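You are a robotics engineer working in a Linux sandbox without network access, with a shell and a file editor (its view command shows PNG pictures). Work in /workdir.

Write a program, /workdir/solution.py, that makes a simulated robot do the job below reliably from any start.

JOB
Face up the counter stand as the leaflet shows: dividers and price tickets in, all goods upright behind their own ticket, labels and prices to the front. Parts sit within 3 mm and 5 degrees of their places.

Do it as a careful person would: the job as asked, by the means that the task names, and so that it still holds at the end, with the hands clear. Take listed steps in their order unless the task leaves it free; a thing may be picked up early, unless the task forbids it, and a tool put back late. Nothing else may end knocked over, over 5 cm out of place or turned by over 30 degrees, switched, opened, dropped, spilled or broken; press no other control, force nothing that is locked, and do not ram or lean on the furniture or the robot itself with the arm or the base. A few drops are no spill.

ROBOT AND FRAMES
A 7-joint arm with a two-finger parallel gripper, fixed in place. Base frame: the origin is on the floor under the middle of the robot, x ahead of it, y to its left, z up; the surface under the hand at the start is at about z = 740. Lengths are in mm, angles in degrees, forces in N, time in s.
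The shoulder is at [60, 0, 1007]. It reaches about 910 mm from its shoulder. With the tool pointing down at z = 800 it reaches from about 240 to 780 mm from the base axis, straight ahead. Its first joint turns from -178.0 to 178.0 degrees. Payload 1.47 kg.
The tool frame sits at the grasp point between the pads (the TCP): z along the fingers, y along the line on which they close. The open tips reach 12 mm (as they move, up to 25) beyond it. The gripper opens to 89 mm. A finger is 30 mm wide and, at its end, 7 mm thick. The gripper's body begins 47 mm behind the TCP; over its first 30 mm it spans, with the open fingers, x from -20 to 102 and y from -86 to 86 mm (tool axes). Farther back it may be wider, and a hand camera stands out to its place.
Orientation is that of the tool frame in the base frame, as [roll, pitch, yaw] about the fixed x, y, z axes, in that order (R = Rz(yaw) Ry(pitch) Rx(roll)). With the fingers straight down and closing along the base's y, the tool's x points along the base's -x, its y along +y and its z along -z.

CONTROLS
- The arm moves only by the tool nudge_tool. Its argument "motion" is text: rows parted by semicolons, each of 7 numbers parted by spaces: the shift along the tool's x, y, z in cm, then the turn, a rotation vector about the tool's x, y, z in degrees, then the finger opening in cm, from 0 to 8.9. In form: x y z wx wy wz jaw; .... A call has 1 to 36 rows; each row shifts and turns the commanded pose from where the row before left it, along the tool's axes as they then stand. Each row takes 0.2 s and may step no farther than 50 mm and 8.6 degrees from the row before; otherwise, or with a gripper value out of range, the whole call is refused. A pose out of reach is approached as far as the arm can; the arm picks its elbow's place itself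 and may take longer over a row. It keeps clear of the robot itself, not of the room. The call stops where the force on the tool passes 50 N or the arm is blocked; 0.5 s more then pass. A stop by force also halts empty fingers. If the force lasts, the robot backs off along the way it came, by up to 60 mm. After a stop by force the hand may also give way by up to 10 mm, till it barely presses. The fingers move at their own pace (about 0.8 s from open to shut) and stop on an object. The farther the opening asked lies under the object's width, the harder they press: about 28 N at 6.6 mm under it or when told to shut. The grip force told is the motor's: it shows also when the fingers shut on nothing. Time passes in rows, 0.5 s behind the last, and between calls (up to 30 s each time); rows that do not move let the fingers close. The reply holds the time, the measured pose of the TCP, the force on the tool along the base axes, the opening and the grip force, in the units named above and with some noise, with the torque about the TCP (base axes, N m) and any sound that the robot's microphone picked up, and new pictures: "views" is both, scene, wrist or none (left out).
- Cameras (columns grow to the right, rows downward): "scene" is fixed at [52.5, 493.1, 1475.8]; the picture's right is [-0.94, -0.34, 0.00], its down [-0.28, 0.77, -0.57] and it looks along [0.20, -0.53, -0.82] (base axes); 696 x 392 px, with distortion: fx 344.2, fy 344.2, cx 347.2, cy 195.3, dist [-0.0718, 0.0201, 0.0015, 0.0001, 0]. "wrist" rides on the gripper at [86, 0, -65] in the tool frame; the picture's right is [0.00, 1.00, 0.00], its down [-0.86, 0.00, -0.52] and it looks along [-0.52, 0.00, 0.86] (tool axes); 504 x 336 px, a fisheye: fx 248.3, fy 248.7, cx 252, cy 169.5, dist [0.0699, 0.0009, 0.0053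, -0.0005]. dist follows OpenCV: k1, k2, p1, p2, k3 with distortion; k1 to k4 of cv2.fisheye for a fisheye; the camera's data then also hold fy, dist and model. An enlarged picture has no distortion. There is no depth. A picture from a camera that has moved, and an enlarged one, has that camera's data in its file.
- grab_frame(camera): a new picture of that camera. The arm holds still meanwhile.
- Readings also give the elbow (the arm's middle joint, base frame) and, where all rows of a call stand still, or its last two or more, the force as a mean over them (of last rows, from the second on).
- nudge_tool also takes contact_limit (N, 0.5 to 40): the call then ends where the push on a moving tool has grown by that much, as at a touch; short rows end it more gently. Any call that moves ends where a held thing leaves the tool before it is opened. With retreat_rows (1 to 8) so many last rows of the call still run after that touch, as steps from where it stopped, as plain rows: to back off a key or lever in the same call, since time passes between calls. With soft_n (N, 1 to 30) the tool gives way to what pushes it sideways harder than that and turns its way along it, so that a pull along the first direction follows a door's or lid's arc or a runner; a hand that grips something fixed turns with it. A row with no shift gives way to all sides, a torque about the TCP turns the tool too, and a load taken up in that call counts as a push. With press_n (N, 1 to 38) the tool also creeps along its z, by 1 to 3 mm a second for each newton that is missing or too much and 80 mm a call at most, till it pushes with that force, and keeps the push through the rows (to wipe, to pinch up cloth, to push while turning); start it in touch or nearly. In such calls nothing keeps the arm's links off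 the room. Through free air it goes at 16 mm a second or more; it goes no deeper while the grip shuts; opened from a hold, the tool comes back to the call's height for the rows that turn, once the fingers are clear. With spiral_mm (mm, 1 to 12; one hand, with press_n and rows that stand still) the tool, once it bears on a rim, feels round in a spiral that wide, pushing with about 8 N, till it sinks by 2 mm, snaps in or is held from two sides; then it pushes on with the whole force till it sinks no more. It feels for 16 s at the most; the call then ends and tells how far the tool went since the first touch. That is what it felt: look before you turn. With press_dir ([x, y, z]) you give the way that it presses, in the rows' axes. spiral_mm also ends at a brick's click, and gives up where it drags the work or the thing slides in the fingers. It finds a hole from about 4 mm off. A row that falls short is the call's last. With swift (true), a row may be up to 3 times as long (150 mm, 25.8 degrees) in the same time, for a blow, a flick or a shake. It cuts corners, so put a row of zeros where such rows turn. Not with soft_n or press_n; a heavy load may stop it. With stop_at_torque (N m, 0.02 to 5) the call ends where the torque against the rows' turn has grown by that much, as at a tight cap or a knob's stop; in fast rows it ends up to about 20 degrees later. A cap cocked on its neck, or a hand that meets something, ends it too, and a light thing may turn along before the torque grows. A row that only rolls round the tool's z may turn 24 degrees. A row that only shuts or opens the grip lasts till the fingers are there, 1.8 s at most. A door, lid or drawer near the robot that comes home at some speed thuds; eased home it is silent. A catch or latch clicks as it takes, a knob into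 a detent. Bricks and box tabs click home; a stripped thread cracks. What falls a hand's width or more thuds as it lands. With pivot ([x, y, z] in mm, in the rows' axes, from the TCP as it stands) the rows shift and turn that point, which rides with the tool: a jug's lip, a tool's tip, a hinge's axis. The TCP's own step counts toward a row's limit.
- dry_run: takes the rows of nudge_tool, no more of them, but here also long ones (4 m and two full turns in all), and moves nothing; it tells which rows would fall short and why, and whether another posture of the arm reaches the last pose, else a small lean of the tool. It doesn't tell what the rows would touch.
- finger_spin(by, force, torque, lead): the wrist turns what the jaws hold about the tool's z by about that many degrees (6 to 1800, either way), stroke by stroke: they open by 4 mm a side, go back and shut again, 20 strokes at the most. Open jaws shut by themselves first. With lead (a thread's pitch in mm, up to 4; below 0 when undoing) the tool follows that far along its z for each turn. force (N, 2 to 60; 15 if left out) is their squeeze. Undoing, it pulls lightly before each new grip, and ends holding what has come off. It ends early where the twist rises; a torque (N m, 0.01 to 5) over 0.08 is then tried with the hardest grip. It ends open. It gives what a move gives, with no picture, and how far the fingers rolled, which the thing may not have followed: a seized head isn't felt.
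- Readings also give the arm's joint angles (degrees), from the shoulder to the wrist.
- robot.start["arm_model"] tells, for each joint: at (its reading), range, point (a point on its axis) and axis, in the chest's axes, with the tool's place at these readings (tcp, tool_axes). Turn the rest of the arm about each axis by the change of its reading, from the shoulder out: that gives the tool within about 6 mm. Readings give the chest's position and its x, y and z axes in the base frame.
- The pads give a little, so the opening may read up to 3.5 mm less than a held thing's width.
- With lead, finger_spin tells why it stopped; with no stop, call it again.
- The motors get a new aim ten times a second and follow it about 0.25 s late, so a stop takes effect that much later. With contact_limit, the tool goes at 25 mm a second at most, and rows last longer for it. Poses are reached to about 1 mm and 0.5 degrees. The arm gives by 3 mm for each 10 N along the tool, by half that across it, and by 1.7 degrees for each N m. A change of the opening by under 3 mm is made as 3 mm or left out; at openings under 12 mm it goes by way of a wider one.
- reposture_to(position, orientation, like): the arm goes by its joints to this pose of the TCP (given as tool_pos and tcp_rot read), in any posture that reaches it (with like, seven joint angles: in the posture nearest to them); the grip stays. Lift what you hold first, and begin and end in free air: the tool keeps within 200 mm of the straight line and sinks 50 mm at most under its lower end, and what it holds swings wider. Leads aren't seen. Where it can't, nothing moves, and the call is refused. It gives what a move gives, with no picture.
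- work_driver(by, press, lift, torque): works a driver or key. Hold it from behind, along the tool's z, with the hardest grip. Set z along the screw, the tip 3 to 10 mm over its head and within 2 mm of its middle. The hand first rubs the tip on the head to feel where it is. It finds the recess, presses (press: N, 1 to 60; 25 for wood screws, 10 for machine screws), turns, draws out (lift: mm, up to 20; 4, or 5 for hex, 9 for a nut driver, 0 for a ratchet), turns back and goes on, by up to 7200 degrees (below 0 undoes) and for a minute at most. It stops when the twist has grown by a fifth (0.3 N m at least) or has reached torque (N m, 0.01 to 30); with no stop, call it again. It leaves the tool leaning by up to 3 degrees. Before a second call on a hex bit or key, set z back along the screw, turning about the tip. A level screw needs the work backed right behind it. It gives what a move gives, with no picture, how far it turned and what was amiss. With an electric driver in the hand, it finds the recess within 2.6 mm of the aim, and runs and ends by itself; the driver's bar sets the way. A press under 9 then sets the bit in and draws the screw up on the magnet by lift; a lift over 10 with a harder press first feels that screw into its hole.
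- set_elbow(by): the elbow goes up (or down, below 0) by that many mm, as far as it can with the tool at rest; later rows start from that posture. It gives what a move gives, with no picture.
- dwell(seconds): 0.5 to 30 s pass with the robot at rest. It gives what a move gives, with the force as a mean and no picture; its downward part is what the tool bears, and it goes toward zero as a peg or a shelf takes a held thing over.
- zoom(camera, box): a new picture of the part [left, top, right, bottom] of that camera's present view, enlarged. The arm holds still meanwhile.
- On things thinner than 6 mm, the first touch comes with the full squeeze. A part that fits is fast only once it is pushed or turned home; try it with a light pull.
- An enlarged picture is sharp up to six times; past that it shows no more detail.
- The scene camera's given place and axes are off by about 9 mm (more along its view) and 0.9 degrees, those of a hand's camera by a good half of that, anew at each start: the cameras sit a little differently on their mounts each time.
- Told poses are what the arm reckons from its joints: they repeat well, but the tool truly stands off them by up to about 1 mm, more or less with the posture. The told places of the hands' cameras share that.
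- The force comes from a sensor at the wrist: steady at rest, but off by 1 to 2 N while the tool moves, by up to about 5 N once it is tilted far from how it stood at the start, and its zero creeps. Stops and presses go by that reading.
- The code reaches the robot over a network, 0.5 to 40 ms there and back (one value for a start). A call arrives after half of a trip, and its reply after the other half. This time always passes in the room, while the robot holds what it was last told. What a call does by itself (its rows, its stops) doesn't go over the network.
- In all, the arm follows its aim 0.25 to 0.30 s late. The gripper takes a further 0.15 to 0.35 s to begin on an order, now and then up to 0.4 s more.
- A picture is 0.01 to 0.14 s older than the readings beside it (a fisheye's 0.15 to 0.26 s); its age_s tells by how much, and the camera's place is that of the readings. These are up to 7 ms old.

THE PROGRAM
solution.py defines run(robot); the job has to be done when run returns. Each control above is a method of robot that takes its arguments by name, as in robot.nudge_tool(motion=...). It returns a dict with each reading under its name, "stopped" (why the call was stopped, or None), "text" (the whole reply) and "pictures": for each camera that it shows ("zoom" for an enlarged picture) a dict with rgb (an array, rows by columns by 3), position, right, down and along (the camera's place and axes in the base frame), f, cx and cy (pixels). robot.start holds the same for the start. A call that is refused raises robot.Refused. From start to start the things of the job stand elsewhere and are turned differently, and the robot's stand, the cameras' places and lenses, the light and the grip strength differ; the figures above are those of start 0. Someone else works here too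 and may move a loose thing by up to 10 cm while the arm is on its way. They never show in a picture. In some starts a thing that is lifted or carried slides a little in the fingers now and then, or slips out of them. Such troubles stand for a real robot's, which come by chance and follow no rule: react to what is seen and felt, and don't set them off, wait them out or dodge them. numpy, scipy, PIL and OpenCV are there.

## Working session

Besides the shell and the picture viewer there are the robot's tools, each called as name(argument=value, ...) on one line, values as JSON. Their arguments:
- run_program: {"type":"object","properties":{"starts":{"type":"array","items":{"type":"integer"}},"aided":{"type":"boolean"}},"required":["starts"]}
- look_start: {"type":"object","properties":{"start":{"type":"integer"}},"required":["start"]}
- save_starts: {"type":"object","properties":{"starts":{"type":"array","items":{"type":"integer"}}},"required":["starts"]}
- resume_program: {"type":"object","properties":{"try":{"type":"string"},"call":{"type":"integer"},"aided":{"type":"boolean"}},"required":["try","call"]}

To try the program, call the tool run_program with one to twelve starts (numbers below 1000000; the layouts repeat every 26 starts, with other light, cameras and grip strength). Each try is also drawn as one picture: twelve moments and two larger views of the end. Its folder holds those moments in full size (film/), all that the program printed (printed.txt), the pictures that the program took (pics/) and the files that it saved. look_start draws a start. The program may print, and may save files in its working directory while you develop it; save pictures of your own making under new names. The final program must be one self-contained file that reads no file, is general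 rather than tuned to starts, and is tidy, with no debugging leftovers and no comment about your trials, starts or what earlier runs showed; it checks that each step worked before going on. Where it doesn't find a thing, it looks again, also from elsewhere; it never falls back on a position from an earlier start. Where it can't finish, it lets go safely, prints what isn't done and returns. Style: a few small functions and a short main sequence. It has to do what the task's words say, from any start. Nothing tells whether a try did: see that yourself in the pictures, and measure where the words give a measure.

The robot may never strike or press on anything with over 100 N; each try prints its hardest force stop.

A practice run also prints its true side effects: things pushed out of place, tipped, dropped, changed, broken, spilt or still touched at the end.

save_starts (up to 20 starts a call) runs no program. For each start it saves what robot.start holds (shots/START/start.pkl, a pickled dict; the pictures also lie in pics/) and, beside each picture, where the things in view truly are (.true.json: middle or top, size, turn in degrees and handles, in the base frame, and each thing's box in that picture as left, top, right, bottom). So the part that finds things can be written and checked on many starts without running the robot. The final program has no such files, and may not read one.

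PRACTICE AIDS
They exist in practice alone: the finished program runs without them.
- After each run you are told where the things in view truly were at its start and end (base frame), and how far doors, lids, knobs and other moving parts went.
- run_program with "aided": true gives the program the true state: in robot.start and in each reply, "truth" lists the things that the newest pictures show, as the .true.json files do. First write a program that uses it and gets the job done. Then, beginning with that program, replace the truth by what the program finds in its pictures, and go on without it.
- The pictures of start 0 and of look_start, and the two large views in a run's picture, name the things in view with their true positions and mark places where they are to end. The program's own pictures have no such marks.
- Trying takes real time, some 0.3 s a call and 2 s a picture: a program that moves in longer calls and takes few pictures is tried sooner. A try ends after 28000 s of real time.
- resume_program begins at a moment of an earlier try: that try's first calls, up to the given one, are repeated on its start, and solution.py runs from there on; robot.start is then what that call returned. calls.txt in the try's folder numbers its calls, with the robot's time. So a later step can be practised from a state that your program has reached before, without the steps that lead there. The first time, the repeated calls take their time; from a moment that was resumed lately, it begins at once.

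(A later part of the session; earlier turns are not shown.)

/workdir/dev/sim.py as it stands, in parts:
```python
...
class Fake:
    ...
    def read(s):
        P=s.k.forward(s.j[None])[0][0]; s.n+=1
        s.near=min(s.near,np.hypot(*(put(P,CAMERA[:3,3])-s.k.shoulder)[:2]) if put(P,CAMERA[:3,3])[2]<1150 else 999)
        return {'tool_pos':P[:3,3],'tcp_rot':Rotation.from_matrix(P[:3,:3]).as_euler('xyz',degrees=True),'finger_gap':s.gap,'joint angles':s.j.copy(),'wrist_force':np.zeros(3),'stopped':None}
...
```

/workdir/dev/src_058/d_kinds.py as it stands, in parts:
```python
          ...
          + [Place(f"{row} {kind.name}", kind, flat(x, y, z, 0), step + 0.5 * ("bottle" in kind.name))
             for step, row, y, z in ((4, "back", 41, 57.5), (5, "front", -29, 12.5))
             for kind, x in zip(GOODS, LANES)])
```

```bash
cd /workdir && cp -r dev/src dev/src_059 && sed -i 's/((4, "back", 41, 57.5), (5, "front", -29, 12.5))/((4, "back", 41, 57), (5, "front", -29, 12))/' dev/src/d_kinds.py && python3 - <<'EOF'
import glob
parts=[open(f).read().rstrip('\n') for f in sorted(glob.glob('dev/src/*.py'))]
open('solution.py','w').write('\n\n\n'.join(parts)+'\n')
EOF
diff solution.py dev/solution_final_059.py; cp solution.py dev/solution_final_061.py
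```

```text
794c794
<              for step, row, y, z in ((4, "back", 41, 57), (5, "front", -29, 12))
---
>              for step, row, y, z in ((4, "back", 41, 57.5), (5, "front", -29, 12.5))
```

run_program(starts=[312,313,314,315,316,317,318,319,320,321,322,323], aided=false)

```text
start 312: the program ran to its end; ended at 1164 s after 740 calls; force stops 0; side effects: none; picture: runs/061_start312/film.png
truly, at the start (base frame, mm): counter stand middle [510.0, 126.0, 802.0], turned -88.0 degrees; lane divider middle [291.0, 218.0, 787.0], turned 4.0 degrees; lane divider middle [327.0, 221.0, 787.0], turned 4.0 degrees; lane divider middle [363.0, 224.0, 787.0], turned 4.0 degrees; soy sauce price ticket middle [372.0, 32.0, 764.0], turned -86.0 degrees; small soy sauce bottle middle [370.0, 450.0, 767.0], turned 0.0 degrees; small soy sauce bottle middle [470.0, -175.0, 819.0], turned 80.0 degrees; vinegar price ticket middle [306.0, 101.0, 764.0], turned -86.0 degrees; small vinegar bottle middle [470.0, 455.0, 819.0], turned -165.0 degrees; small vinegar bottle middle [370.0, -170.0, 767.0], turned -180.0 degrees; sugar price ticket middle [312.0, 27.0, 764.0], turned -86.0 degrees; small sugar jar middle [470.0, 371.0, 795.0], turned -30.0 degrees; small sugar jar middle [470.0, -91.0, 795.0], turned 130.0 degrees; salt price ticket middle [366.0, 106.0, 764.0], turned -86.0 degrees; small salt jar middle [470.0, 539.0, 795.0], turned 40.0 degrees; small salt jar middle [496.0, -262.0, 795.0], turned -86.0 degrees
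truly, at the end (base frame, mm): counter stand middle [510.0, 126.0, 802.0], turned -88.0 degrees; lane divider middle [518.0, 58.0, 794.0], turned -88.0 degrees; lane divider middle [516.0, 126.0, 794.0], turned -88.0 degrees; lane divider middle [514.0, 194.0, 794.0], turned -88.0 degrees; soy sauce price ticket middle [434.0, 225.0, 765.0], turned -88.0 degrees; small soy sauce bottle middle [479.0, 227.0, 827.0], turned -90.0 degrees; small soy sauce bottle middle [549.0, 229.0, 872.0], turned -89.0 degrees; vinegar price ticket middle [436.0, 158.0, 765.0], turned -88.0 degrees; small vinegar bottle middle [552.0, 161.0, 872.0], turned -89.0 degrees; small vinegar bottle middle [480.0, 159.0, 827.0], turned -88.0 degrees; sugar price ticket middle [438.0, 90.0, 765.0], turned -88.0 degrees; small sugar jar middle [483.0, 92.0, 803.0], turned -89.0 degrees; small sugar jar middle [553.0, 93.0, 848.0], turned -87.0 degrees; salt price ticket middle [440.0, 22.0, 765.0], turned -88.0 degrees; small salt jar middle [486.0, 24.0, 803.0], turned -88.0 degrees; small salt jar middle [556.0, 26.0, 848.0], turned -89.0 degrees
soy sauce ticket: the soy sauce ticket met something on its way in
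The stand is faced up.

start 313: the program ran to its end; ended at 1201 s after 760 calls; force stops 0; side effects: none; picture: runs/061_start313/film.png
truly, at the start (base frame, mm): counter stand middle [340.0, 484.0, 802.0], turned -53.0 degrees; lane divider middle [123.0, 368.0, 787.0], turned 47.0 degrees; lane divider middle [148.0, 394.0, 787.0], turned 47.0 degrees; lane divider middle [173.0, 420.0, 787.0], turned 47.0 degrees; soy sauce price ticket middle [308.0, 284.0, 764.0], turned -43.0 degrees; small soy sauce bottle middle [14.0, 580.0, 767.0], turned 45.0 degrees; small soy sauce bottle middle [527.0, 209.0, 819.0], turned 125.0 degrees; vinegar price ticket middle [213.0, 291.0, 764.0], turned -43.0 degrees; small vinegar bottle middle [81.0, 654.0, 819.0], turned -120.0 degrees; small vinegar bottle middle [453.0, 141.0, 767.0], turned -135.0 degrees; sugar price ticket middle [267.0, 240.0, 764.0], turned -43.0 degrees; small sugar jar middle [126.0, 590.0, 795.0], turned 91.0 degrees; small sugar jar middle [467.0, 268.0, 795.0], turned 175.0 degrees; salt price ticket middle [254.0, 335.0, 764.0], turned -43.0 degrees; small salt jar middle [22.0, 713.0, 795.0], turned 85.0 degrees; small salt jar middle [586.0, 149.0, 795.0], turned -100.0 degrees
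truly, at the end (base frame, mm): counter stand middle [340.0, 484.0, 802.0], turned -53.0 degrees; lane divider middle [385.0, 432.0, 794.0], turned -53.0 degrees; lane divider middle [345.0, 488.0, 794.0], turned -53.0 degrees; lane divider middle [304.0, 542.0, 794.0], turned -53.0 degrees; soy sauce price ticket middle [220.0, 522.0, 765.0], turned -53.0 degrees; small soy sauce bottle middle [256.0, 549.0, 827.0], turned -55.0 degrees; small soy sauce bottle middle [313.0, 592.0, 872.0], turned -52.0 degrees; vinegar price ticket middle [261.0, 468.0, 765.0], turned -53.0 degrees; small vinegar bottle middle [353.0, 536.0, 872.0], turned -56.0 degrees; small vinegar bottle middle [297.0, 494.0, 827.0], turned -54.0 degrees; sugar price ticket middle [301.0, 413.0, 765.0], turned -53.0 degrees; small sugar jar middle [338.0, 440.0, 803.0], turned -53.0 degrees; small sugar jar middle [394.0, 481.0, 848.0], turned -54.0 degrees; salt price ticket middle [341.0, 358.0, 765.0], turned -53.0 degrees; small salt jar middle [378.0, 385.0, 803.0], turned -54.0 degrees; small salt jar middle [435.0, 427.0, 848.0], turned -53.0 degrees
divider 2: the divider slid too far in the fingers
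The stand is faced up.

start 314: the program ran to its end; ended at 1767 s after 1164 calls; force stops 0; side effects: none; picture: runs/061_start314/film.png
truly, at the start (base frame, mm): counter stand middle [512.0, 554.0, 802.0], turned 31.0 degrees; lane divider middle [268.0, 431.0, 787.0], turned 45.0 degrees; lane divider middle [293.0, 456.0, 787.0], turned 45.0 degrees; lane divider middle [319.0, 482.0, 787.0], turned 45.0 degrees; soy sauce price ticket middle [450.0, 342.0, 764.0], turned -45.0 degrees; small soy sauce bottle middle [156.0, 651.0, 767.0], turned 45.0 degrees; small soy sauce bottle middle [674.0, 274.0, 819.0], turned 123.0 degrees; vinegar price ticket middle [356.0, 351.0, 764.0], turned -45.0 degrees; small vinegar bottle middle [223.0, 725.0, 819.0], turned -120.0 degrees; small vinegar bottle middle [597.0, 210.0, 767.0], turned -137.0 degrees; sugar price ticket middle [408.0, 299.0, 764.0], turned -45.0 degrees; small sugar jar middle [282.0, 665.0, 795.0], turned 15.0 degrees; small sugar jar middle [617.0, 335.0, 795.0], turned 173.0 degrees; salt price ticket middle [398.0, 394.0, 764.0], turned -45.0 degrees; small salt jar middle [163.0, 784.0, 795.0], turned 85.0 degrees; small salt jar middle [731.0, 212.0, 795.0], turned -102.0 degrees
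truly, at the end (base frame, mm): counter stand middle [481.0, 583.0, 802.0], turned 7.0 degrees; lane divider middle [412.0, 580.0, 794.0], turned 7.0 degrees; lane divider middle [480.0, 589.0, 794.0], turned 7.0 degrees; lane divider middle [547.0, 598.0, 794.0], turned 7.0 degrees; soy sauce price ticket middle [389.0, 496.0, 765.0], turned 7.0 degrees; small soy sauce bottle middle [384.0, 541.0, 827.0], turned 8.0 degrees; small soy sauce bottle middle [373.0, 611.0, 872.0], turned 10.0 degrees; vinegar price ticket middle [456.0, 505.0, 765.0], turned 7.0 degrees; small vinegar bottle middle [442.0, 620.0, 872.0], turned 8.0 degrees; small vinegar bottle middle [450.0, 549.0, 827.0], turned 9.0 degrees; sugar price ticket middle [525.0, 514.0, 765.0], turned 8.0 degrees; small sugar jar middle [509.0, 627.0, 848.0], turned 6.0 degrees; small sugar jar middle [518.0, 558.0, 803.0], turned 10.0 degrees; salt price ticket middle [591.0, 523.0, 765.0], turned 7.0 degrees; small salt jar middle [586.0, 570.0, 803.0], turned 9.0 degrees; small salt jar middle [576.0, 637.0, 848.0], turned 10.0 degrees
divider 3: the place is out of reach
sugar ticket: the sugar ticket slid too far in the fingers
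sugar ticket: a move was stopped: the held thing left the tool; the commanded pose is now the measured one
sugar ticket: the sugar ticket is not where it was
back salt jar: the salt jar is not seen under the hand
back salt jar: the salt jar is not seen under the hand
The stand is faced up.

start 315: the program ran to its end; ended at 1281 s after 793 calls; force stops 0; side effects: none; picture: runs/061_start315/film.png
truly, at the start (base frame, mm): counter stand middle [317.0, 503.0, 802.0], turned -40.0 degrees; lane divider middle [94.0, 413.0, 787.0], turned 42.0 degrees; lane divider middle [121.0, 437.0, 787.0], turned 42.0 degrees; lane divider middle [148.0, 461.0, 787.0], turned 42.0 degrees; soy sauce price ticket middle [272.0, 314.0, 764.0], turned -48.0 degrees; small soy sauce bottle middle [-21.0, 615.0, 767.0], turned 45.0 degrees; small soy sauce bottle middle [491.0, 244.0, 819.0], turned 125.0 degrees; vinegar price ticket middle [178.0, 329.0, 764.0], turned -48.0 degrees; small vinegar bottle middle [46.0, 689.0, 819.0], turned -120.0 degrees; small vinegar bottle middle [417.0, 177.0, 767.0], turned -135.0 degrees; sugar price ticket middle [227.0, 274.0, 764.0], turned -48.0 degrees; small sugar jar middle [105.0, 630.0, 795.0], turned 15.0 degrees; small sugar jar middle [432.0, 303.0, 795.0], turned 175.0 degrees; salt price ticket middle [222.0, 369.0, 764.0], turned -48.0 degrees; small salt jar middle [-13.0, 749.0, 795.0], turned 85.0 degrees; small salt jar middle [551.0, 185.0, 795.0], turned -100.0 degrees
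truly, at the end (base frame, mm): counter stand middle [317.0, 503.0, 802.0], turned -40.0 degrees; lane divider middle [373.0, 464.0, 794.0], turned -40.0 degrees; lane divider middle [321.0, 508.0, 794.0], turned -40.0 degrees; lane divider middle [269.0, 551.0, 794.0], turned -40.0 degrees; soy sauce price ticket middle [192.0, 512.0, 765.0], turned -40.0 degrees; small soy sauce bottle middle [221.0, 547.0, 827.0], turned -42.0 degrees; small soy sauce bottle middle [265.0, 600.0, 872.0], turned -42.0 degrees; vinegar price ticket middle [244.0, 468.0, 765.0], turned -40.0 degrees; small vinegar bottle middle [318.0, 557.0, 872.0], turned -40.0 degrees; small vinegar bottle middle [273.0, 502.0, 827.0], turned -39.0 degrees; sugar price ticket middle [296.0, 424.0, 765.0], turned -40.0 degrees; small sugar jar middle [325.0, 459.0, 803.0], turned -41.0 degrees; small sugar jar middle [370.0, 513.0, 848.0], turned -41.0 degrees; salt price ticket middle [347.0, 382.0, 765.0], turned -40.0 degrees; small salt jar middle [377.0, 415.0, 803.0], turned -40.0 degrees; small salt jar middle [422.0, 469.0, 848.0], turned -39.0 degrees
back sugar jar: the sugar jar slid too far in the fingers
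The stand is faced up.

start 316: the program ran to its end; ended at 1270 s after 780 calls; force stops 0; side effects: none; picture: runs/061_start316/film.png
truly, at the start (base frame, mm): counter stand middle [531.0, 214.0, 802.0], turned -91.0 degrees; lane divider middle [288.0, 320.0, 787.0], turned 1.0 degrees; lane divider middle [324.0, 321.0, 787.0], turned 1.0 degrees; lane divider middle [360.0, 322.0, 787.0], turned 1.0 degrees; soy sauce price ticket middle [358.0, 130.0, 764.0], turned -89.0 degrees; small soy sauce bottle middle [370.0, 550.0, 767.0], turned 0.0 degrees; small soy sauce bottle middle [470.0, -75.0, 819.0], turned 80.0 degrees; vinegar price ticket middle [297.0, 202.0, 764.0], turned -89.0 degrees; small vinegar bottle middle [470.0, 555.0, 819.0], turned -165.0 degrees; small vinegar bottle middle [370.0, -70.0, 767.0], turned -180.0 degrees; sugar price ticket middle [299.0, 128.0, 764.0], turned -89.0 degrees; small sugar jar middle [470.0, 471.0, 795.0], turned -30.0 degrees; small sugar jar middle [470.0, 9.0, 795.0], turned 130.0 degrees; salt price ticket middle [357.0, 204.0, 764.0], turned -89.0 degrees; small salt jar middle [470.0, 639.0, 795.0], turned 40.0 degrees; small salt jar middle [469.0, -177.0, 795.0], turned -166.0 degrees
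truly, at the end (base frame, mm): counter stand middle [531.0, 214.0, 802.0], turned -91.0 degrees; lane divider middle [535.0, 145.0, 794.0], turned -91.0 degrees; lane divider middle [536.0, 214.0, 794.0], turned -91.0 degrees; lane divider middle [537.0, 281.0, 794.0], turned -91.0 degrees; soy sauce price ticket middle [458.0, 316.0, 765.0], turned -91.0 degrees; small soy sauce bottle middle [502.0, 316.0, 827.0], turned -92.0 degrees; small soy sauce bottle middle [573.0, 314.0, 872.0], turned -90.0 degrees; vinegar price ticket middle [458.0, 249.0, 765.0], turned -91.0 degrees; small vinegar bottle middle [572.0, 248.0, 872.0], turned -91.0 degrees; small vinegar bottle middle [501.0, 248.0, 827.0], turned -89.0 degrees; sugar price ticket middle [457.0, 180.0, 765.0], turned -91.0 degrees; small sugar jar middle [502.0, 180.0, 803.0], turned -90.0 degrees; small sugar jar middle [570.0, 178.0, 848.0], turned -91.0 degrees; salt price ticket middle [456.0, 112.0, 765.0], turned -90.0 degrees; small salt jar middle [501.0, 112.0, 803.0], turned -91.0 degrees; small salt jar middle [570.0, 112.0, 848.0], turned -90.0 degrees
vinegar ticket: the vinegar ticket met something on its way in
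salt ticket: the salt ticket met something on its way in
The stand is faced up.

start 317: the program ran to its end; ended at 1200 s after 758 calls; force stops 0; side effects: none; picture: runs/061_start317/film.png
truly, at the start (base frame, mm): counter stand middle [312.0, 484.0, 802.0], turned -40.0 degrees; lane divider middle [97.0, 404.0, 787.0], turned 47.0 degrees; lane divider middle [122.0, 431.0, 787.0], turned 47.0 degrees; lane divider middle [146.0, 457.0, 787.0], turned 47.0 degrees; soy sauce price ticket middle [283.0, 323.0, 764.0], turned -43.0 degrees; small soy sauce bottle middle [-21.0, 615.0, 767.0], turned 45.0 degrees; small soy sauce bottle middle [491.0, 244.0, 819.0], turned 125.0 degrees; vinegar price ticket middle [188.0, 329.0, 764.0], turned -43.0 degrees; small vinegar bottle middle [46.0, 689.0, 819.0], turned -120.0 degrees; small vinegar bottle middle [417.0, 177.0, 767.0], turned -135.0 degrees; sugar price ticket middle [243.0, 279.0, 764.0], turned -43.0 degrees; small sugar jar middle [105.0, 630.0, 795.0], turned 15.0 degrees; small sugar jar middle [432.0, 303.0, 795.0], turned 175.0 degrees; salt price ticket middle [229.0, 373.0, 764.0], turned -43.0 degrees; small salt jar middle [-13.0, 749.0, 795.0], turned 85.0 degrees; small salt jar middle [551.0, 185.0, 795.0], turned -100.0 degrees
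truly, at the end (base frame, mm): counter stand middle [312.0, 484.0, 802.0], turned -40.0 degrees; lane divider middle [368.0, 445.0, 794.0], turned -40.0 degrees; lane divider middle [316.0, 488.0, 794.0], turned -40.0 degrees; lane divider middle [264.0, 532.0, 794.0], turned -40.0 degrees; soy sauce price ticket middle [187.0, 492.0, 765.0], turned -40.0 degrees; small soy sauce bottle middle [216.0, 528.0, 827.0], turned -40.0 degrees; small soy sauce bottle middle [260.0, 581.0, 872.0], turned -41.0 degrees; vinegar price ticket middle [240.0, 450.0, 765.0], turned -40.0 degrees; small vinegar bottle middle [313.0, 538.0, 872.0], turned -40.0 degrees; small vinegar bottle middle [268.0, 484.0, 827.0], turned -40.0 degrees; sugar price ticket middle [292.0, 406.0, 765.0], turned -39.0 degrees; small sugar jar middle [320.0, 441.0, 803.0], turned -41.0 degrees; small sugar jar middle [365.0, 493.0, 848.0], turned -39.0 degrees; salt price ticket middle [343.0, 362.0, 765.0], turned -39.0 degrees; small salt jar middle [372.0, 397.0, 803.0], turned -41.0 degrees; small salt jar middle [417.0, 451.0, 848.0], turned -39.0 degrees
The stand is faced up.

start 318: the program ran to its end; ended at 1270 s after 835 calls; force stops 0; side effects: none; picture: runs/061_start318/film.png
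truly, at the start (base frame, mm): counter stand middle [442.0, 511.0, 802.0], turned -26.0 degrees; lane divider middle [233.0, 395.0, 787.0], turned 45.0 degrees; lane divider middle [258.0, 421.0, 787.0], turned 45.0 degrees; lane divider middle [284.0, 446.0, 787.0], turned 45.0 degrees; soy sauce price ticket middle [415.0, 306.0, 764.0], turned -45.0 degrees; small soy sauce bottle middle [120.0, 615.0, 767.0], turned 45.0 degrees; small soy sauce bottle middle [633.0, 244.0, 819.0], turned 125.0 degrees; vinegar price ticket middle [320.0, 316.0, 764.0], turned -45.0 degrees; small vinegar bottle middle [187.0, 689.0, 819.0], turned -120.0 degrees; small vinegar bottle middle [559.0, 177.0, 767.0], turned -135.0 degrees; sugar price ticket middle [373.0, 264.0, 764.0], turned -45.0 degrees; small sugar jar middle [247.0, 630.0, 795.0], turned 15.0 degrees; small sugar jar middle [573.0, 303.0, 795.0], turned 175.0 degrees; salt price ticket middle [363.0, 358.0, 764.0], turned -45.0 degrees; small salt jar middle [128.0, 749.0, 795.0], turned 85.0 degrees; small salt jar middle [692.0, 185.0, 795.0], turned -100.0 degrees
truly, at the end (base frame, mm): counter stand middle [442.0, 511.0, 802.0], turned -26.0 degrees; lane divider middle [383.0, 546.0, 794.0], turned -26.0 degrees; lane divider middle [444.0, 516.0, 794.0], turned -26.0 degrees; lane divider middle [505.0, 486.0, 794.0], turned -26.0 degrees; soy sauce price ticket middle [319.0, 489.0, 765.0], turned -27.0 degrees; small soy sauce bottle middle [339.0, 530.0, 827.0], turned -27.0 degrees; small soy sauce bottle middle [368.0, 592.0, 872.0], turned -26.0 degrees; vinegar price ticket middle [378.0, 459.0, 765.0], turned -26.0 degrees; small vinegar bottle middle [428.0, 562.0, 872.0], turned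 -27.0 degrees; small vinegar bottle middle [399.0, 500.0, 827.0], turned -26.0 degrees; sugar price ticket middle [441.0, 430.0, 765.0], turned -26.0 degrees; small sugar jar middle [460.0, 469.0, 803.0], turned -23.0 degrees; small sugar jar middle [491.0, 534.0, 848.0], turned -25.0 degrees; salt price ticket middle [501.0, 399.0, 765.0], turned -26.0 degrees; small salt jar middle [521.0, 440.0, 803.0], turned -28.0 degrees; small salt jar middle [552.0, 503.0, 848.0], turned -25.0 degrees
salt ticket: a move was stopped: stopped in row 6: the held thing left the tool; the commanded pose is now the measured one
salt ticket: the salt ticket slipped out
The stand is faced up.

start 319: the program ran to its end; ended at 1208 s after 749 calls; force stops 0; side effects: none; picture: runs/061_start319/film.png
truly, at the start (base frame, mm): counter stand middle [384.0, 428.0, 802.0], turned -32.0 degrees; lane divider middle [162.0, 325.0, 787.0], turned 45.0 degrees; lane divider middle [187.0, 350.0, 787.0], turned 45.0 degrees; lane divider middle [213.0, 375.0, 787.0], turned 45.0 degrees; soy sauce price ticket middle [344.0, 235.0, 764.0], turned -45.0 degrees; small soy sauce bottle middle [50.0, 544.0, 767.0], turned 45.0 degrees; small soy sauce bottle middle [562.0, 173.0, 819.0], turned 125.0 degrees; vinegar price ticket middle [250.0, 245.0, 764.0], turned -45.0 degrees; small vinegar bottle middle [117.0, 619.0, 819.0], turned -120.0 degrees; small vinegar bottle middle [488.0, 106.0, 767.0], turned -135.0 degrees; sugar price ticket middle [302.0, 193.0, 764.0], turned -45.0 degrees; small sugar jar middle [176.0, 559.0, 795.0], turned 15.0 degrees; small sugar jar middle [503.0, 233.0, 795.0], turned 175.0 degrees; salt price ticket middle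 [292.0, 288.0, 764.0], turned -45.0 degrees; small salt jar middle [57.0, 678.0, 795.0], turned 85.0 degrees; small salt jar middle [636.0, 103.0, 795.0], turned 37.0 degrees
truly, at the end (base frame, mm): counter stand middle [384.0, 428.0, 802.0], turned -32.0 degrees; lane divider middle [330.0, 470.0, 794.0], turned -32.0 degrees; lane divider middle [387.0, 433.0, 794.0], turned -32.0 degrees; lane divider middle [445.0, 397.0, 794.0], turned -32.0 degrees; soy sauce price ticket middle [258.0, 419.0, 765.0], turned -32.0 degrees; small soy sauce bottle middle [282.0, 457.0, 827.0], turned -33.0 degrees; small soy sauce bottle middle [319.0, 517.0, 872.0], turned -32.0 degrees; vinegar price ticket middle [317.0, 383.0, 765.0], turned -32.0 degrees; small vinegar bottle middle [375.0, 482.0, 872.0], turned -33.0 degrees; small vinegar bottle middle [340.0, 422.0, 827.0], turned -31.0 degrees; sugar price ticket middle [374.0, 348.0, 765.0], turned -32.0 degrees; small sugar jar middle [398.0, 387.0, 803.0], turned -31.0 degrees; small sugar jar middle [434.0, 446.0, 848.0], turned -31.0 degrees; salt price ticket middle [432.0, 313.0, 765.0], turned -32.0 degrees; small salt jar middle [456.0, 351.0, 803.0], turned -32.0 degrees; small salt jar middle [492.0, 410.0, 848.0], turned -32.0 degrees
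front salt jar: the salt jar slipped out
The stand is faced up.

start 320: the program ran to its end; ended at 1315 s after 806 calls; force stops 0; side effects: none; picture: runs/061_start320/film.png
truly, at the start (base frame, mm): counter stand middle [516.0, 193.0, 802.0], turned -85.0 degrees; lane divider middle [299.0, 267.0, 787.0], turned -2.0 degrees; lane divider middle [335.0, 265.0, 787.0], turned -2.0 degrees; lane divider middle [371.0, 264.0, 787.0], turned -2.0 degrees; soy sauce price ticket middle [359.0, 73.0, 764.0], turned -92.0 degrees; small soy sauce bottle middle [370.0, 500.0, 767.0], turned 0.0 degrees; small soy sauce bottle middle [473.0, -143.0, 819.0], turned 68.0 degrees; vinegar price ticket middle [301.0, 148.0, 764.0], turned -92.0 degrees; small vinegar bottle middle [470.0, 505.0, 819.0], turned -165.0 degrees; small vinegar bottle middle [370.0, -120.0, 767.0], turned -180.0 degrees; sugar price ticket middle [299.0, 74.0, 764.0], turned -92.0 degrees; small sugar jar middle [470.0, 421.0, 795.0], turned -30.0 degrees; small sugar jar middle [470.0, -41.0, 795.0], turned 130.0 degrees; salt price ticket middle [361.0, 147.0, 764.0], turned -92.0 degrees; small salt jar middle [470.0, 589.0, 795.0], turned 40.0 degrees; small salt jar middle [461.0, -282.0, 791.0], turned -147.0 degrees
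truly, at the end (base frame, mm): counter stand middle [516.0, 193.0, 802.0], turned -85.0 degrees; lane divider middle [528.0, 125.0, 794.0], turned -85.0 degrees; lane divider middle [522.0, 194.0, 794.0], turned -85.0 degrees; lane divider middle [516.0, 261.0, 794.0], turned -85.0 degrees; soy sauce price ticket middle [434.0, 288.0, 765.0], turned -84.0 degrees; small soy sauce bottle middle [479.0, 292.0, 827.0], turned -87.0 degrees; small soy sauce bottle middle [549.0, 299.0, 872.0], turned -84.0 degrees; vinegar price ticket middle [440.0, 219.0, 765.0], turned -84.0 degrees; small vinegar bottle middle [555.0, 231.0, 872.0], turned -85.0 degrees; small vinegar bottle middle [484.0, 225.0, 827.0], turned -85.0 degrees; sugar price ticket middle [447.0, 152.0, 765.0], turned -85.0 degrees; small sugar jar middle [491.0, 156.0, 803.0], turned -85.0 degrees; small sugar jar middle [560.0, 164.0, 848.0], turned -86.0 degrees; salt price ticket middle [452.0, 85.0, 765.0], turned -84.0 degrees; small salt jar middle [498.0, 89.0, 803.0], turned -85.0 degrees; small salt jar middle [566.0, 94.0, 848.0], turned -84.0 degrees
divider 3: the divider slid too far in the fingers
vinegar ticket: a move was stopped: stopped in row 6: the held thing left the tool; the commanded pose is now the measured one
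vinegar ticket: the vinegar ticket slipped out
back salt jar: the salt jar slipped out
The stand is faced up.

start 321: the program ran to its end; ended at 1406 s after 898 calls; force stops 0; side effects: none; picture: runs/061_start321/film.png
truly, at the start (base frame, mm): counter stand middle [484.0, 528.0, 802.0], turned -37.0 degrees; lane divider middle [267.0, 437.0, 787.0], turned 48.0 degrees; lane divider middle [291.0, 464.0, 787.0], turned 48.0 degrees; lane divider middle [315.0, 491.0, 787.0], turned 48.0 degrees; soy sauce price ticket middle [454.0, 357.0, 764.0], turned -42.0 degrees; small soy sauce bottle middle [156.0, 651.0, 767.0], turned 45.0 degrees; small soy sauce bottle middle [668.0, 279.0, 819.0], turned 125.0 degrees; vinegar price ticket middle [358.0, 362.0, 764.0], turned -42.0 degrees; small vinegar bottle middle [223.0, 725.0, 819.0], turned -120.0 degrees; small vinegar bottle middle [594.0, 212.0, 767.0], turned -135.0 degrees; sugar price ticket middle [413.0, 313.0, 764.0], turned -42.0 degrees; small sugar jar middle [282.0, 665.0, 795.0], turned 15.0 degrees; small sugar jar middle [609.0, 339.0, 795.0], turned 175.0 degrees; salt price ticket middle [399.0, 407.0, 764.0], turned -42.0 degrees; small salt jar middle [163.0, 784.0, 795.0], turned 85.0 degrees; small salt jar middle [728.0, 220.0, 795.0], turned -100.0 degrees
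truly, at the end (base frame, mm): counter stand middle [484.0, 528.0, 802.0], turned -37.0 degrees; lane divider middle [487.0, 532.0, 794.0], turned -37.0 degrees; lane divider middle [433.0, 573.0, 794.0], turned -37.0 degrees; lane divider middle [541.0, 491.0, 794.0], turned -37.0 degrees; soy sauce price ticket middle [358.0, 530.0, 765.0], turned -38.0 degrees; small soy sauce bottle middle [385.0, 566.0, 827.0], turned -37.0 degrees; small soy sauce bottle middle [428.0, 621.0, 872.0], turned -35.0 degrees; vinegar price ticket middle [413.0, 489.0, 765.0], turned -38.0 degrees; small vinegar bottle middle [481.0, 580.0, 872.0], turned -35.0 degrees; small vinegar bottle middle [439.0, 525.0, 827.0], turned -36.0 degrees; sugar price ticket middle [466.0, 448.0, 765.0], turned -37.0 degrees; small sugar jar middle [494.0, 484.0, 803.0], turned -35.0 degrees; small sugar jar middle [536.0, 540.0, 848.0], turned -37.0 degrees; salt price ticket middle [521.0, 407.0, 765.0], turned -37.0 degrees; small salt jar middle [548.0, 443.0, 803.0], turned -37.0 degrees; small salt jar middle [590.0, 499.0, 848.0], turned -36.0 degrees
front salt jar: the salt jar met something on its way in
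The stand is faced up.

start 322: the program ran to its end; ended at 1175 s after 745 calls; force stops 0; side effects: none; picture: runs/061_start322/film.png
truly, at the start (base frame, mm): counter stand middle [397.0, 456.0, 802.0], turned -50.0 degrees; lane divider middle [197.0, 360.0, 787.0], turned 45.0 degrees; lane divider middle [223.0, 385.0, 787.0], turned 45.0 degrees; lane divider middle [248.0, 411.0, 787.0], turned 45.0 degrees; soy sauce price ticket middle [380.0, 271.0, 764.0], turned -45.0 degrees; small soy sauce bottle middle [85.0, 580.0, 767.0], turned 45.0 degrees; small soy sauce bottle middle [598.0, 209.0, 819.0], turned 125.0 degrees; vinegar price ticket middle [285.0, 281.0, 764.0], turned -45.0 degrees; small vinegar bottle middle [152.0, 654.0, 819.0], turned -120.0 degrees; small vinegar bottle middle [523.0, 141.0, 767.0], turned -135.0 degrees; sugar price ticket middle [337.0, 228.0, 764.0], turned -45.0 degrees; small sugar jar middle [211.0, 595.0, 795.0], turned 15.0 degrees; small sugar jar middle [538.0, 268.0, 795.0], turned 175.0 degrees; salt price ticket middle [327.0, 323.0, 764.0], turned -45.0 degrees; small salt jar middle [93.0, 713.0, 795.0], turned 85.0 degrees; small salt jar middle [657.0, 149.0, 795.0], turned -100.0 degrees
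truly, at the end (base frame, mm): counter stand middle [397.0, 456.0, 802.0], turned -50.0 degrees; lane divider middle [444.0, 408.0, 794.0], turned -50.0 degrees; lane divider middle [401.0, 460.0, 794.0], turned -50.0 degrees; lane divider middle [357.0, 512.0, 794.0], turned -50.0 degrees; soy sauce price ticket middle [275.0, 487.0, 765.0], turned -50.0 degrees; small soy sauce bottle middle [309.0, 517.0, 827.0], turned -52.0 degrees; small soy sauce bottle middle [363.0, 561.0, 872.0], turned -50.0 degrees; vinegar price ticket middle [319.0, 435.0, 765.0], turned -51.0 degrees; small vinegar bottle middle [407.0, 509.0, 872.0], turned -51.0 degrees; small vinegar bottle middle [353.0, 464.0, 827.0], turned -51.0 degrees; sugar price ticket middle [363.0, 383.0, 765.0], turned -51.0 degrees; small sugar jar middle [396.0, 412.0, 803.0], turned -50.0 degrees; small sugar jar middle [450.0, 456.0, 848.0], turned -51.0 degrees; salt price ticket middle [405.0, 331.0, 765.0], turned -50.0 degrees; small salt jar middle [440.0, 359.0, 803.0], turned -51.0 degrees; small salt jar middle [494.0, 405.0, 848.0], turned -49.0 degrees
The stand is faced up.

start 323: the program ran to its end; ended at 1151 s after 724 calls; force stops 0; side effects: none; picture: runs/061_start323/film.png
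truly, at the start (base frame, mm): counter stand middle [404.0, 472.0, 802.0], turned -60.0 degrees; lane divider middle [197.0, 360.0, 787.0], turned 45.0 degrees; lane divider middle [223.0, 385.0, 787.0], turned 45.0 degrees; lane divider middle [248.0, 411.0, 787.0], turned 45.0 degrees; soy sauce price ticket middle [380.0, 271.0, 764.0], turned -45.0 degrees; small soy sauce bottle middle [85.0, 580.0, 767.0], turned 45.0 degrees; small soy sauce bottle middle [597.0, 209.0, 819.0], turned 125.0 degrees; vinegar price ticket middle [285.0, 281.0, 764.0], turned -45.0 degrees; small vinegar bottle middle [152.0, 654.0, 819.0], turned -120.0 degrees; small vinegar bottle middle [523.0, 141.0, 767.0], turned -135.0 degrees; sugar price ticket middle [337.0, 228.0, 764.0], turned -45.0 degrees; small sugar jar middle [211.0, 595.0, 795.0], turned 15.0 degrees; small sugar jar middle [538.0, 268.0, 795.0], turned 175.0 degrees; salt price ticket middle [327.0, 323.0, 764.0], turned -45.0 degrees; small salt jar middle [93.0, 713.0, 795.0], turned 85.0 degrees; small salt jar middle [711.0, 99.0, 791.0], turned -115.0 degrees
truly, at the end (base frame, mm): counter stand middle [404.0, 472.0, 802.0], turned -60.0 degrees; lane divider middle [442.0, 415.0, 794.0], turned -61.0 degrees; lane divider middle [409.0, 474.0, 794.0], turned -61.0 degrees; lane divider middle [375.0, 533.0, 794.0], turned -60.0 degrees; soy sauce price ticket middle [290.0, 524.0, 765.0], turned -60.0 degrees; small soy sauce bottle middle [329.0, 545.0, 827.0], turned -60.0 degrees; small soy sauce bottle middle [391.0, 580.0, 872.0], turned -59.0 degrees; vinegar price ticket middle [322.0, 465.0, 765.0], turned -60.0 degrees; small vinegar bottle middle [423.0, 520.0, 872.0], turned -60.0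 degrees; small vinegar bottle middle [363.0, 488.0, 827.0], turned -61.0 degrees; sugar price ticket middle [356.0, 406.0, 765.0], turned -60.0 degrees; small sugar jar middle [395.0, 428.0, 803.0], turned -61.0 degrees; small sugar jar middle [458.0, 462.0, 848.0], turned -61.0 degrees; salt price ticket middle [391.0, 346.0, 765.0], turned -60.0 degrees; small salt jar middle [430.0, 369.0, 803.0], turned -61.0 degrees; small salt jar middle [491.0, 403.0, 848.0], turned -60.0 degrees
The stand is faced up.
```

```bash
cd /workdir && cat > dev/ends061.txt <<'EOF'
312: counter stand middle [510.0, 126.0, 802.0], turned -88.0 degrees; lane divider middle [518.0, 58.0, 794.0], turned -88.0 degrees; lane divider middle [516.0, 126.0, 794.0], turned -88.0 degrees; lane divider middle [514.0, 194.0, 794.0], turned -88.0 degrees; soy sauce price ticket middle [434.0, 225.0, 765.0], turned -88.0 degrees; small soy sauce bottle middle [479.0, 227.0, 827.0], turned -90.0 degrees; small soy sauce bottle middle [549.0, 229.0, 872.0], turned -89.0 degrees; vinegar price ticket middle [436.0, 158.0, 765.0], turned -88.0 degrees; small vinegar bottle middle [552.0, 161.0, 872.0], turned -89.0 degrees; small vinegar bottle middle [480.0, 159.0, 827.0], turned -88.0 degrees; sugar price ticket middle [438.0, 90.0, 765.0], turned -88.0 degrees; small sugar jar middle [483.0, 92.0, 803.0], turned -89.0 degrees; small sugar jar middle [553.0, 93.0, 848.0], turned -87.0 degrees; salt price ticket middle [440.0, 22.0, 765.0], turned -88.0 degrees; small salt jar middle [486.0, 24.0, 803.0], turned -88.0 degrees; small salt jar middle [556.0, 26.0, 848.0], turned -89.0 degrees
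313: counter stand middle [340.0, 484.0, 802.0], turned -53.0 degrees; lane divider middle [385.0, 432.0, 794.0], turned -53.0 degrees; lane divider middle [345.0, 488.0, 794.0], turned -53.0 degrees; lane divider middle [304.0, 542.0, 794.0], turned -53.0 degrees; soy sauce price ticket middle [220.0, 522.0, 765.0], turned -53.0 degrees; small soy sauce bottle middle [256.0, 549.0, 827.0], turned -55.0 degrees; small soy sauce bottle middle [313.0, 592.0, 872.0], turned -52.0 degrees; vinegar price ticket middle [261.0, 468.0, 765.0], turned -53.0 degrees; small vinegar bottle middle [353.0, 536.0, 872.0], turned -56.0 degrees; small vinegar bottle middle [297.0, 494.0, 827.0], turned -54.0 degrees; sugar price ticket middle [301.0, 413.0, 765.0], turned -53.0 degrees; small sugar jar middle [338.0, 440.0, 803.0], turned -53.0 degrees; small sugar jar middle [394.0, 481.0, 848.0], turned -54.0 degrees; salt price ticket middle [341.0, 358.0, 765.0], turned -53.0 degrees; small salt jar middle [378.0, 385.0, 803.0], turned -54.0 degrees; small salt jar middle [435.0, 427.0, 848.0], turned -53.0 degrees
314: counter stand middle [481.0, 583.0, 802.0], turned 7.0 degrees; lane divider middle [412.0, 580.0, 794.0], turned 7.0 degrees; lane divider middle [480.0, 589.0, 794.0], turned 7.0 degrees; lane divider middle [547.0, 598.0, 794.0], turned 7.0 degrees; soy sauce price ticket middle [389.0, 496.0, 765.0], turned 7.0 degrees; small soy sauce bottle middle [384.0, 541.0, 827.0], turned 8.0 degrees; small soy sauce bottle middle [373.0, 611.0, 872.0], turned 10.0 degrees; vinegar price ticket middle [456.0, 505.0, 765.0], turned 7.0 degrees; small vinegar bottle middle [442.0, 620.0, 872.0], turned 8.0 degrees; small vinegar bottle middle [450.0, 549.0, 827.0], turned 9.0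 degrees; sugar price ticket middle [525.0, 514.0, 765.0], turned 8.0 degrees; small sugar jar middle [509.0, 627.0, 848.0], turned 6.0 degrees; small sugar jar middle [518.0, 558.0, 803.0], turned 10.0 degrees; salt price ticket middle [591.0, 523.0, 765.0], turned 7.0 degrees; small salt jar middle [586.0, 570.0, 803.0], turned 9.0 degrees; small salt jar middle [576.0, 637.0, 848.0], turned 10.0 degrees
315: counter stand middle [317.0, 503.0, 802.0], turned -40.0 degrees; lane divider middle [373.0, 464.0, 794.0], turned -40.0 degrees; lane divider middle [321.0, 508.0, 794.0], turned -40.0 degrees; lane divider middle [269.0, 551.0, 794.0], turned -40.0 degrees; soy sauce price ticket middle [192.0, 512.0, 765.0], turned -40.0 degrees; small soy sauce bottle middle [221.0, 547.0, 827.0], turned -42.0 degrees; small soy sauce bottle middle [265.0, 600.0, 872.0], turned -42.0 degrees; vinegar price ticket middle [244.0, 468.0, 765.0], turned -40.0 degrees; small vinegar bottle middle [318.0, 557.0, 872.0], turned -40.0 degrees; small vinegar bottle middle [273.0, 502.0, 827.0], turned -39.0 degrees; sugar price ticket middle [296.0, 424.0, 765.0], turned -40.0 degrees; small sugar jar middle [325.0, 459.0, 803.0], turned -41.0 degrees; small sugar jar middle [370.0, 513.0, 848.0], turned -41.0 degrees; salt price ticket middle [347.0, 382.0, 765.0], turned -40.0 degrees; small salt jar middle [377.0, 415.0, 803.0], turned -40.0 degrees; small salt jar middle [422.0, 469.0, 848.0], turned -39.0 degrees
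316: counter stand middle [531.0, 214.0, 802.0], turned -91.0 degrees; lane divider middle [535.0, 145.0, 794.0], turned -91.0 degrees; lane divider middle [536.0, 214.0, 794.0], turned -91.0 degrees; lane divider middle [537.0, 281.0, 794.0], turned -91.0 degrees; soy sauce price ticket middle [458.0, 316.0, 765.0], turned -91.0 degrees; small soy sauce bottle middle [502.0, 316.0, 827.0], turned -92.0 degrees; small soy sauce bottle middle [573.0, 314.0, 872.0], turned -90.0 degrees; vinegar price ticket middle [458.0, 249.0, 765.0], turned -91.0 degrees; small vinegar bottle middle [572.0, 248.0, 872.0], turned -91.0 degrees; small vinegar bottle middle [501.0, 248.0, 827.0], turned -89.0 degrees; sugar price ticket middle [457.0, 180.0, 765.0], turned -91.0 degrees; small sugar jar middle [502.0, 180.0, 803.0], turned -90.0 degrees; small sugar jar middle [570.0, 178.0, 848.0], turned -91.0 degrees; salt price ticket middle [456.0, 112.0, 765.0], turned -90.0 degrees; small salt jar middle [501.0, 112.0, 803.0], turned -91.0 degrees; small salt jar middle [570.0, 112.0, 848.0], turned -90.0 degrees
317: counter stand middle [312.0, 484.0, 802.0], turned -40.0 degrees; lane divider middle [368.0, 445.0, 794.0], turned -40.0 degrees; lane divider middle [316.0, 488.0, 794.0], turned -40.0 degrees; lane divider middle [264.0, 532.0, 794.0], turned -40.0 degrees; soy sauce price ticket middle [187.0, 492.0, 765.0], turned -40.0 degrees; small soy sauce bottle middle [216.0, 528.0, 827.0], turned -40.0 degrees; small soy sauce bottle middle [260.0, 581.0, 872.0], turned -41.0 degrees; vinegar price ticket middle [240.0, 450.0, 765.0], turned -40.0 degrees; small vinegar bottle middle [313.0, 538.0, 872.0], turned -40.0 degrees; small vinegar bottle middle [268.0, 484.0, 827.0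], turned -40.0 degrees; sugar price ticket middle [292.0, 406.0, 765.0], turned -39.0 degrees; small sugar jar middle [320.0, 441.0, 803.0], turned -41.0 degrees; small sugar jar middle [365.0, 493.0, 848.0], turned -39.0 degrees; salt price ticket middle [343.0, 362.0, 765.0], turned -39.0 degrees; small salt jar middle [372.0, 397.0, 803.0], turned -41.0 degrees; small salt jar middle [417.0, 451.0, 848.0], turned -39.0 degrees
318: counter stand middle [442.0, 511.0, 802.0], turned -26.0 degrees; lane divider middle [383.0, 546.0, 794.0], turned -26.0 degrees; lane divider middle [444.0, 516.0, 794.0], turned -26.0 degrees; lane divider middle [505.0, 486.0, 794.0], turned -26.0 degrees; soy sauce price ticket middle [319.0, 489.0, 765.0], turned -27.0 degrees; small soy sauce bottle middle [339.0, 530.0, 827.0], turned -27.0 degrees; small soy sauce bottle middle [368.0, 592.0, 872.0], turned -26.0 degrees; vinegar price ticket middle [378.0, 459.0, 765.0], turned -26.0 degrees; small vinegar bottle middle [428.0, 562.0, 872.0], turned -27.0 degrees; small vinegar bottle middle [399.0, 500.0, 827.0], turned -26.0 degrees; sugar price ticket middle [441.0, 430.0, 765.0], turned -26.0 degrees; small sugar jar middle [460.0, 469.0, 803.0], turned -23.0 degrees; small sugar jar middle [491.0, 534.0, 848.0], turned -25.0 degrees; salt price ticket middle [501.0, 399.0, 765.0], turned -26.0 degrees; small salt jar middle [521.0, 440.0, 803.0], turned -28.0 degrees; small salt jar middle [552.0, 503.0, 848.0], turned -25.0 degrees
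319: counter stand middle [384.0, 428.0, 802.0], turned -32.0 degrees; lane divider middle [330.0, 470.0, 794.0], turned -32.0 degrees; lane divider middle [387.0, 433.0, 794.0], turned -32.0 degrees; lane divider middle [445.0, 397.0, 794.0], turned -32.0 degrees; soy sauce price ticket middle [258.0, 419.0, 765.0], turned -32.0 degrees; small soy sauce bottle middle [282.0, 457.0, 827.0], turned -33.0 degrees; small soy sauce bottle middle [319.0, 517.0, 872.0], turned -32.0 degrees; vinegar price ticket middle [317.0, 383.0, 765.0], turned -32.0 degrees; small vinegar bottle middle [375.0, 482.0, 872.0], turned -33.0 degrees; small vinegar bottle middle [340.0, 422.0, 827.0], turned -31.0 degrees; sugar price ticket middle [374.0, 348.0, 765.0], turned -32.0 degrees; small sugar jar middle [398.0, 387.0, 803.0], turned -31.0 degrees; small sugar jar middle [434.0, 446.0, 848.0], turned -31.0 degrees; salt price ticket middle [432.0, 313.0, 765.0], turned -32.0 degrees; small salt jar middle [456.0, 351.0, 803.0], turned -32.0 degrees; small salt jar middle [492.0, 410.0, 848.0], turned -32.0 degrees
320: counter stand middle [516.0, 193.0, 802.0], turned -85.0 degrees; lane divider middle [528.0, 125.0, 794.0], turned -85.0 degrees; lane divider middle [522.0, 194.0, 794.0], turned -85.0 degrees; lane divider middle [516.0, 261.0, 794.0], turned -85.0 degrees; soy sauce price ticket middle [434.0, 288.0, 765.0], turned -84.0 degrees; small soy sauce bottle middle [479.0, 292.0, 827.0], turned -87.0 degrees; small soy sauce bottle middle [549.0, 299.0, 872.0], turned -84.0 degrees; vinegar price ticket middle [440.0, 219.0, 765.0], turned -84.0 degrees; small vinegar bottle middle [555.0, 231.0, 872.0], turned -85.0 degrees; small vinegar bottle middle [484.0, 225.0, 827.0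], turned -85.0 degrees; sugar price ticket middle [447.0, 152.0, 765.0], turned -85.0 degrees; small sugar jar middle [491.0, 156.0, 803.0], turned -85.0 degrees; small sugar jar middle [560.0, 164.0, 848.0], turned -86.0 degrees; salt price ticket middle [452.0, 85.0, 765.0], turned -84.0 degrees; small salt jar middle [498.0, 89.0, 803.0], turned -85.0 degrees; small salt jar middle [566.0, 94.0, 848.0], turned -84.0 degrees
321: counter stand middle [484.0, 528.0, 802.0], turned -37.0 degrees; lane divider middle [487.0, 532.0, 794.0], turned -37.0 degrees; lane divider middle [433.0, 573.0, 794.0], turned -37.0 degrees; lane divider middle [541.0, 491.0, 794.0], turned -37.0 degrees; soy sauce price ticket middle [358.0, 530.0, 765.0], turned -38.0 degrees; small soy sauce bottle middle [385.0, 566.0, 827.0], turned -37.0 degrees; small soy sauce bottle middle [428.0, 621.0, 872.0], turned -35.0 degrees; vinegar price ticket middle [413.0, 489.0, 765.0], turned -38.0 degrees; small vinegar bottle middle [481.0, 580.0, 872.0], turned -35.0 degrees; small vinegar bottle middle [439.0, 525.0, 827.0], turned -36.0 degrees; sugar price ticket middle [466.0, 448.0, 765.0], turned -37.0 degrees; small sugar jar middle [494.0, 484.0, 803.0], turned -35.0 degrees; small sugar jar middle [536.0, 540.0, 848.0], turned -37.0 degrees; salt price ticket middle [521.0, 407.0, 765.0], turned -37.0 degrees; small salt jar middle [548.0, 443.0, 803.0], turned -37.0 degrees; small salt jar middle [590.0, 499.0, 848.0], turned -36.0 degrees
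322: counter stand middle [397.0, 456.0, 802.0], turned -50.0 degrees; lane divider middle [444.0, 408.0, 794.0], turned -50.0 degrees; lane divider middle [401.0, 460.0, 794.0], turned -50.0 degrees; lane divider middle [357.0, 512.0, 794.0], turned -50.0 degrees; soy sauce price ticket middle [275.0, 487.0, 765.0], turned -50.0 degrees; small soy sauce bottle middle [309.0, 517.0, 827.0], turned -52.0 degrees; small soy sauce bottle middle [363.0, 561.0, 872.0], turned -50.0 degrees; vinegar price ticket middle [319.0, 435.0, 765.0], turned -51.0 degrees; small vinegar bottle middle [407.0, 509.0, 872.0], turned -51.0 degrees; small vinegar bottle middle [353.0, 464.0, 827.0], turned -51.0 degrees; sugar price ticket middle [363.0, 383.0, 765.0], turned -51.0 degrees; small sugar jar middle [396.0, 412.0, 803.0], turned -50.0 degrees; small sugar jar middle [450.0, 456.0, 848.0], turned -51.0 degrees; salt price ticket middle [405.0, 331.0, 765.0], turned -50.0 degrees; small salt jar middle [440.0, 359.0, 803.0], turned -51.0 degrees; small salt jar middle [494.0, 405.0, 848.0], turned -49.0 degrees
323: counter stand middle [404.0, 472.0, 802.0], turned -60.0 degrees; lane divider middle [442.0, 415.0, 794.0], turned -61.0 degrees; lane divider middle [409.0, 474.0, 794.0], turned -61.0 degrees; lane divider middle [375.0, 533.0, 794.0], turned -60.0 degrees; soy sauce price ticket middle [290.0, 524.0, 765.0], turned -60.0 degrees; small soy sauce bottle middle [329.0, 545.0, 827.0], turned -60.0 degrees; small soy sauce bottle middle [391.0, 580.0, 872.0], turned -59.0 degrees; vinegar price ticket middle [322.0, 465.0, 765.0], turned -60.0 degrees; small vinegar bottle middle [423.0, 520.0, 872.0], turned -60.0 degrees; small vinegar bottle middle [363.0, 488.0, 827.0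], turned -61.0 degrees; sugar price ticket middle [356.0, 406.0, 765.0], turned -60.0 degrees; small sugar jar middle [395.0, 428.0, 803.0], turned -61.0 degrees; small sugar jar middle [458.0, 462.0, 848.0], turned -61.0 degrees; salt price ticket middle [391.0, 346.0, 765.0], turned -60.0 degrees; small salt jar middle [430.0, 369.0, 803.0], turned -61.0 degrees; small salt jar middle [491.0, 403.0, 848.0], turned -60.0 degrees
EOF
python3 dev/ends.py dev/ends061.txt; cmp solution.py runs/061_start323/solution.py && echo same; grep -n -E "open\(|import (os|pickle|json|sys|time)|truth|TODO|debug" solution.py; grep -n "print(" solution.py; awk 'length>120' solution.py | wc -l
```

```text
312 15 rounded yaw: 2.2 small vinegar bottle back | fitted yaw -0.30: 2.1 small salt jar back [-0.7  2.   0. ] | angle -1.7 small soy sauce bottle
313 15 rounded yaw: 2.5 small soy sauce bottle back | fitted yaw -0.50: 1.8 small soy sauce bottle back [-0.9  1.5  0. ] | angle -2.5 small vinegar bottle back
314 15 rounded yaw: 3.4 small salt jar | fitted yaw +0.45: 2.5 small salt jar [0.4 2.5 0. ] | angle 2.6 small soy sauce bottle back
315 15 rounded yaw: 1.3 salt price ticket | fitted yaw +0.05: 1.4 salt price ticket [-1.3  0.4  0. ] | angle -2.0 small soy sauce bottle
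316 15 rounded yaw: 1.9 small sugar jar back | fitted yaw +0.50: 2.4 small sugar jar back [ 1.7 -1.7  0. ] | angle 1.5 small vinegar bottle
317 15 rounded yaw: 1.7 vinegar price ticket | fitted yaw +0.30: 1.8 vinegar price ticket [0.3 1.7 0. ] | angle -1.3 small soy sauce bottle back
318 15 rounded yaw: 1.6 small vinegar bottle back | fitted yaw +0.00: 1.6 small vinegar bottle back [-0.9 -1.3  0. ] | angle 3.0 small sugar jar
319 15 rounded yaw: 2.2 small vinegar bottle back | fitted yaw +0.25: 2.1 small vinegar bottle back [-2.1  0.2  0. ] | angle -1.2 small soy sauce bottle
320 15 rounded yaw: 2.0 small salt jar | fitted yaw +0.25: 1.7 small soy sauce bottle back [-0.5  1.6  0. ] | angle -2.2 small soy sauce bottle
321 15 rounded yaw: 1.4 small soy sauce bottle back | fitted yaw -0.00: 1.4 small soy sauce bottle back [ 1.3 -0.4  0. ] | angle 2.0 small soy sauce bottle back
322 15 rounded yaw: 1.5 small soy sauce bottle | fitted yaw -0.15: 1.3 small soy sauce bottle [-1.2  0.5  0. ] | angle -1.8 small soy sauce bottle
323 15 rounded yaw: 2.6 small soy sauce bottle back | fitted yaw -0.35: 2.0 small soy sauce bottle back [1.7 1.1 0. ] | angle 1.4 small soy sauce bottle back
same
892:def read_print(thing, view, others):
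1395:                read_print(thing, seen, counter.bodies(thing))
1754:            print(f"{place.name}: {new}")
1794:            print(new)
1806:    print("Not done: " + ", ".join(place.name for place in undone) if undone else "The stand is faced up.")
0
```

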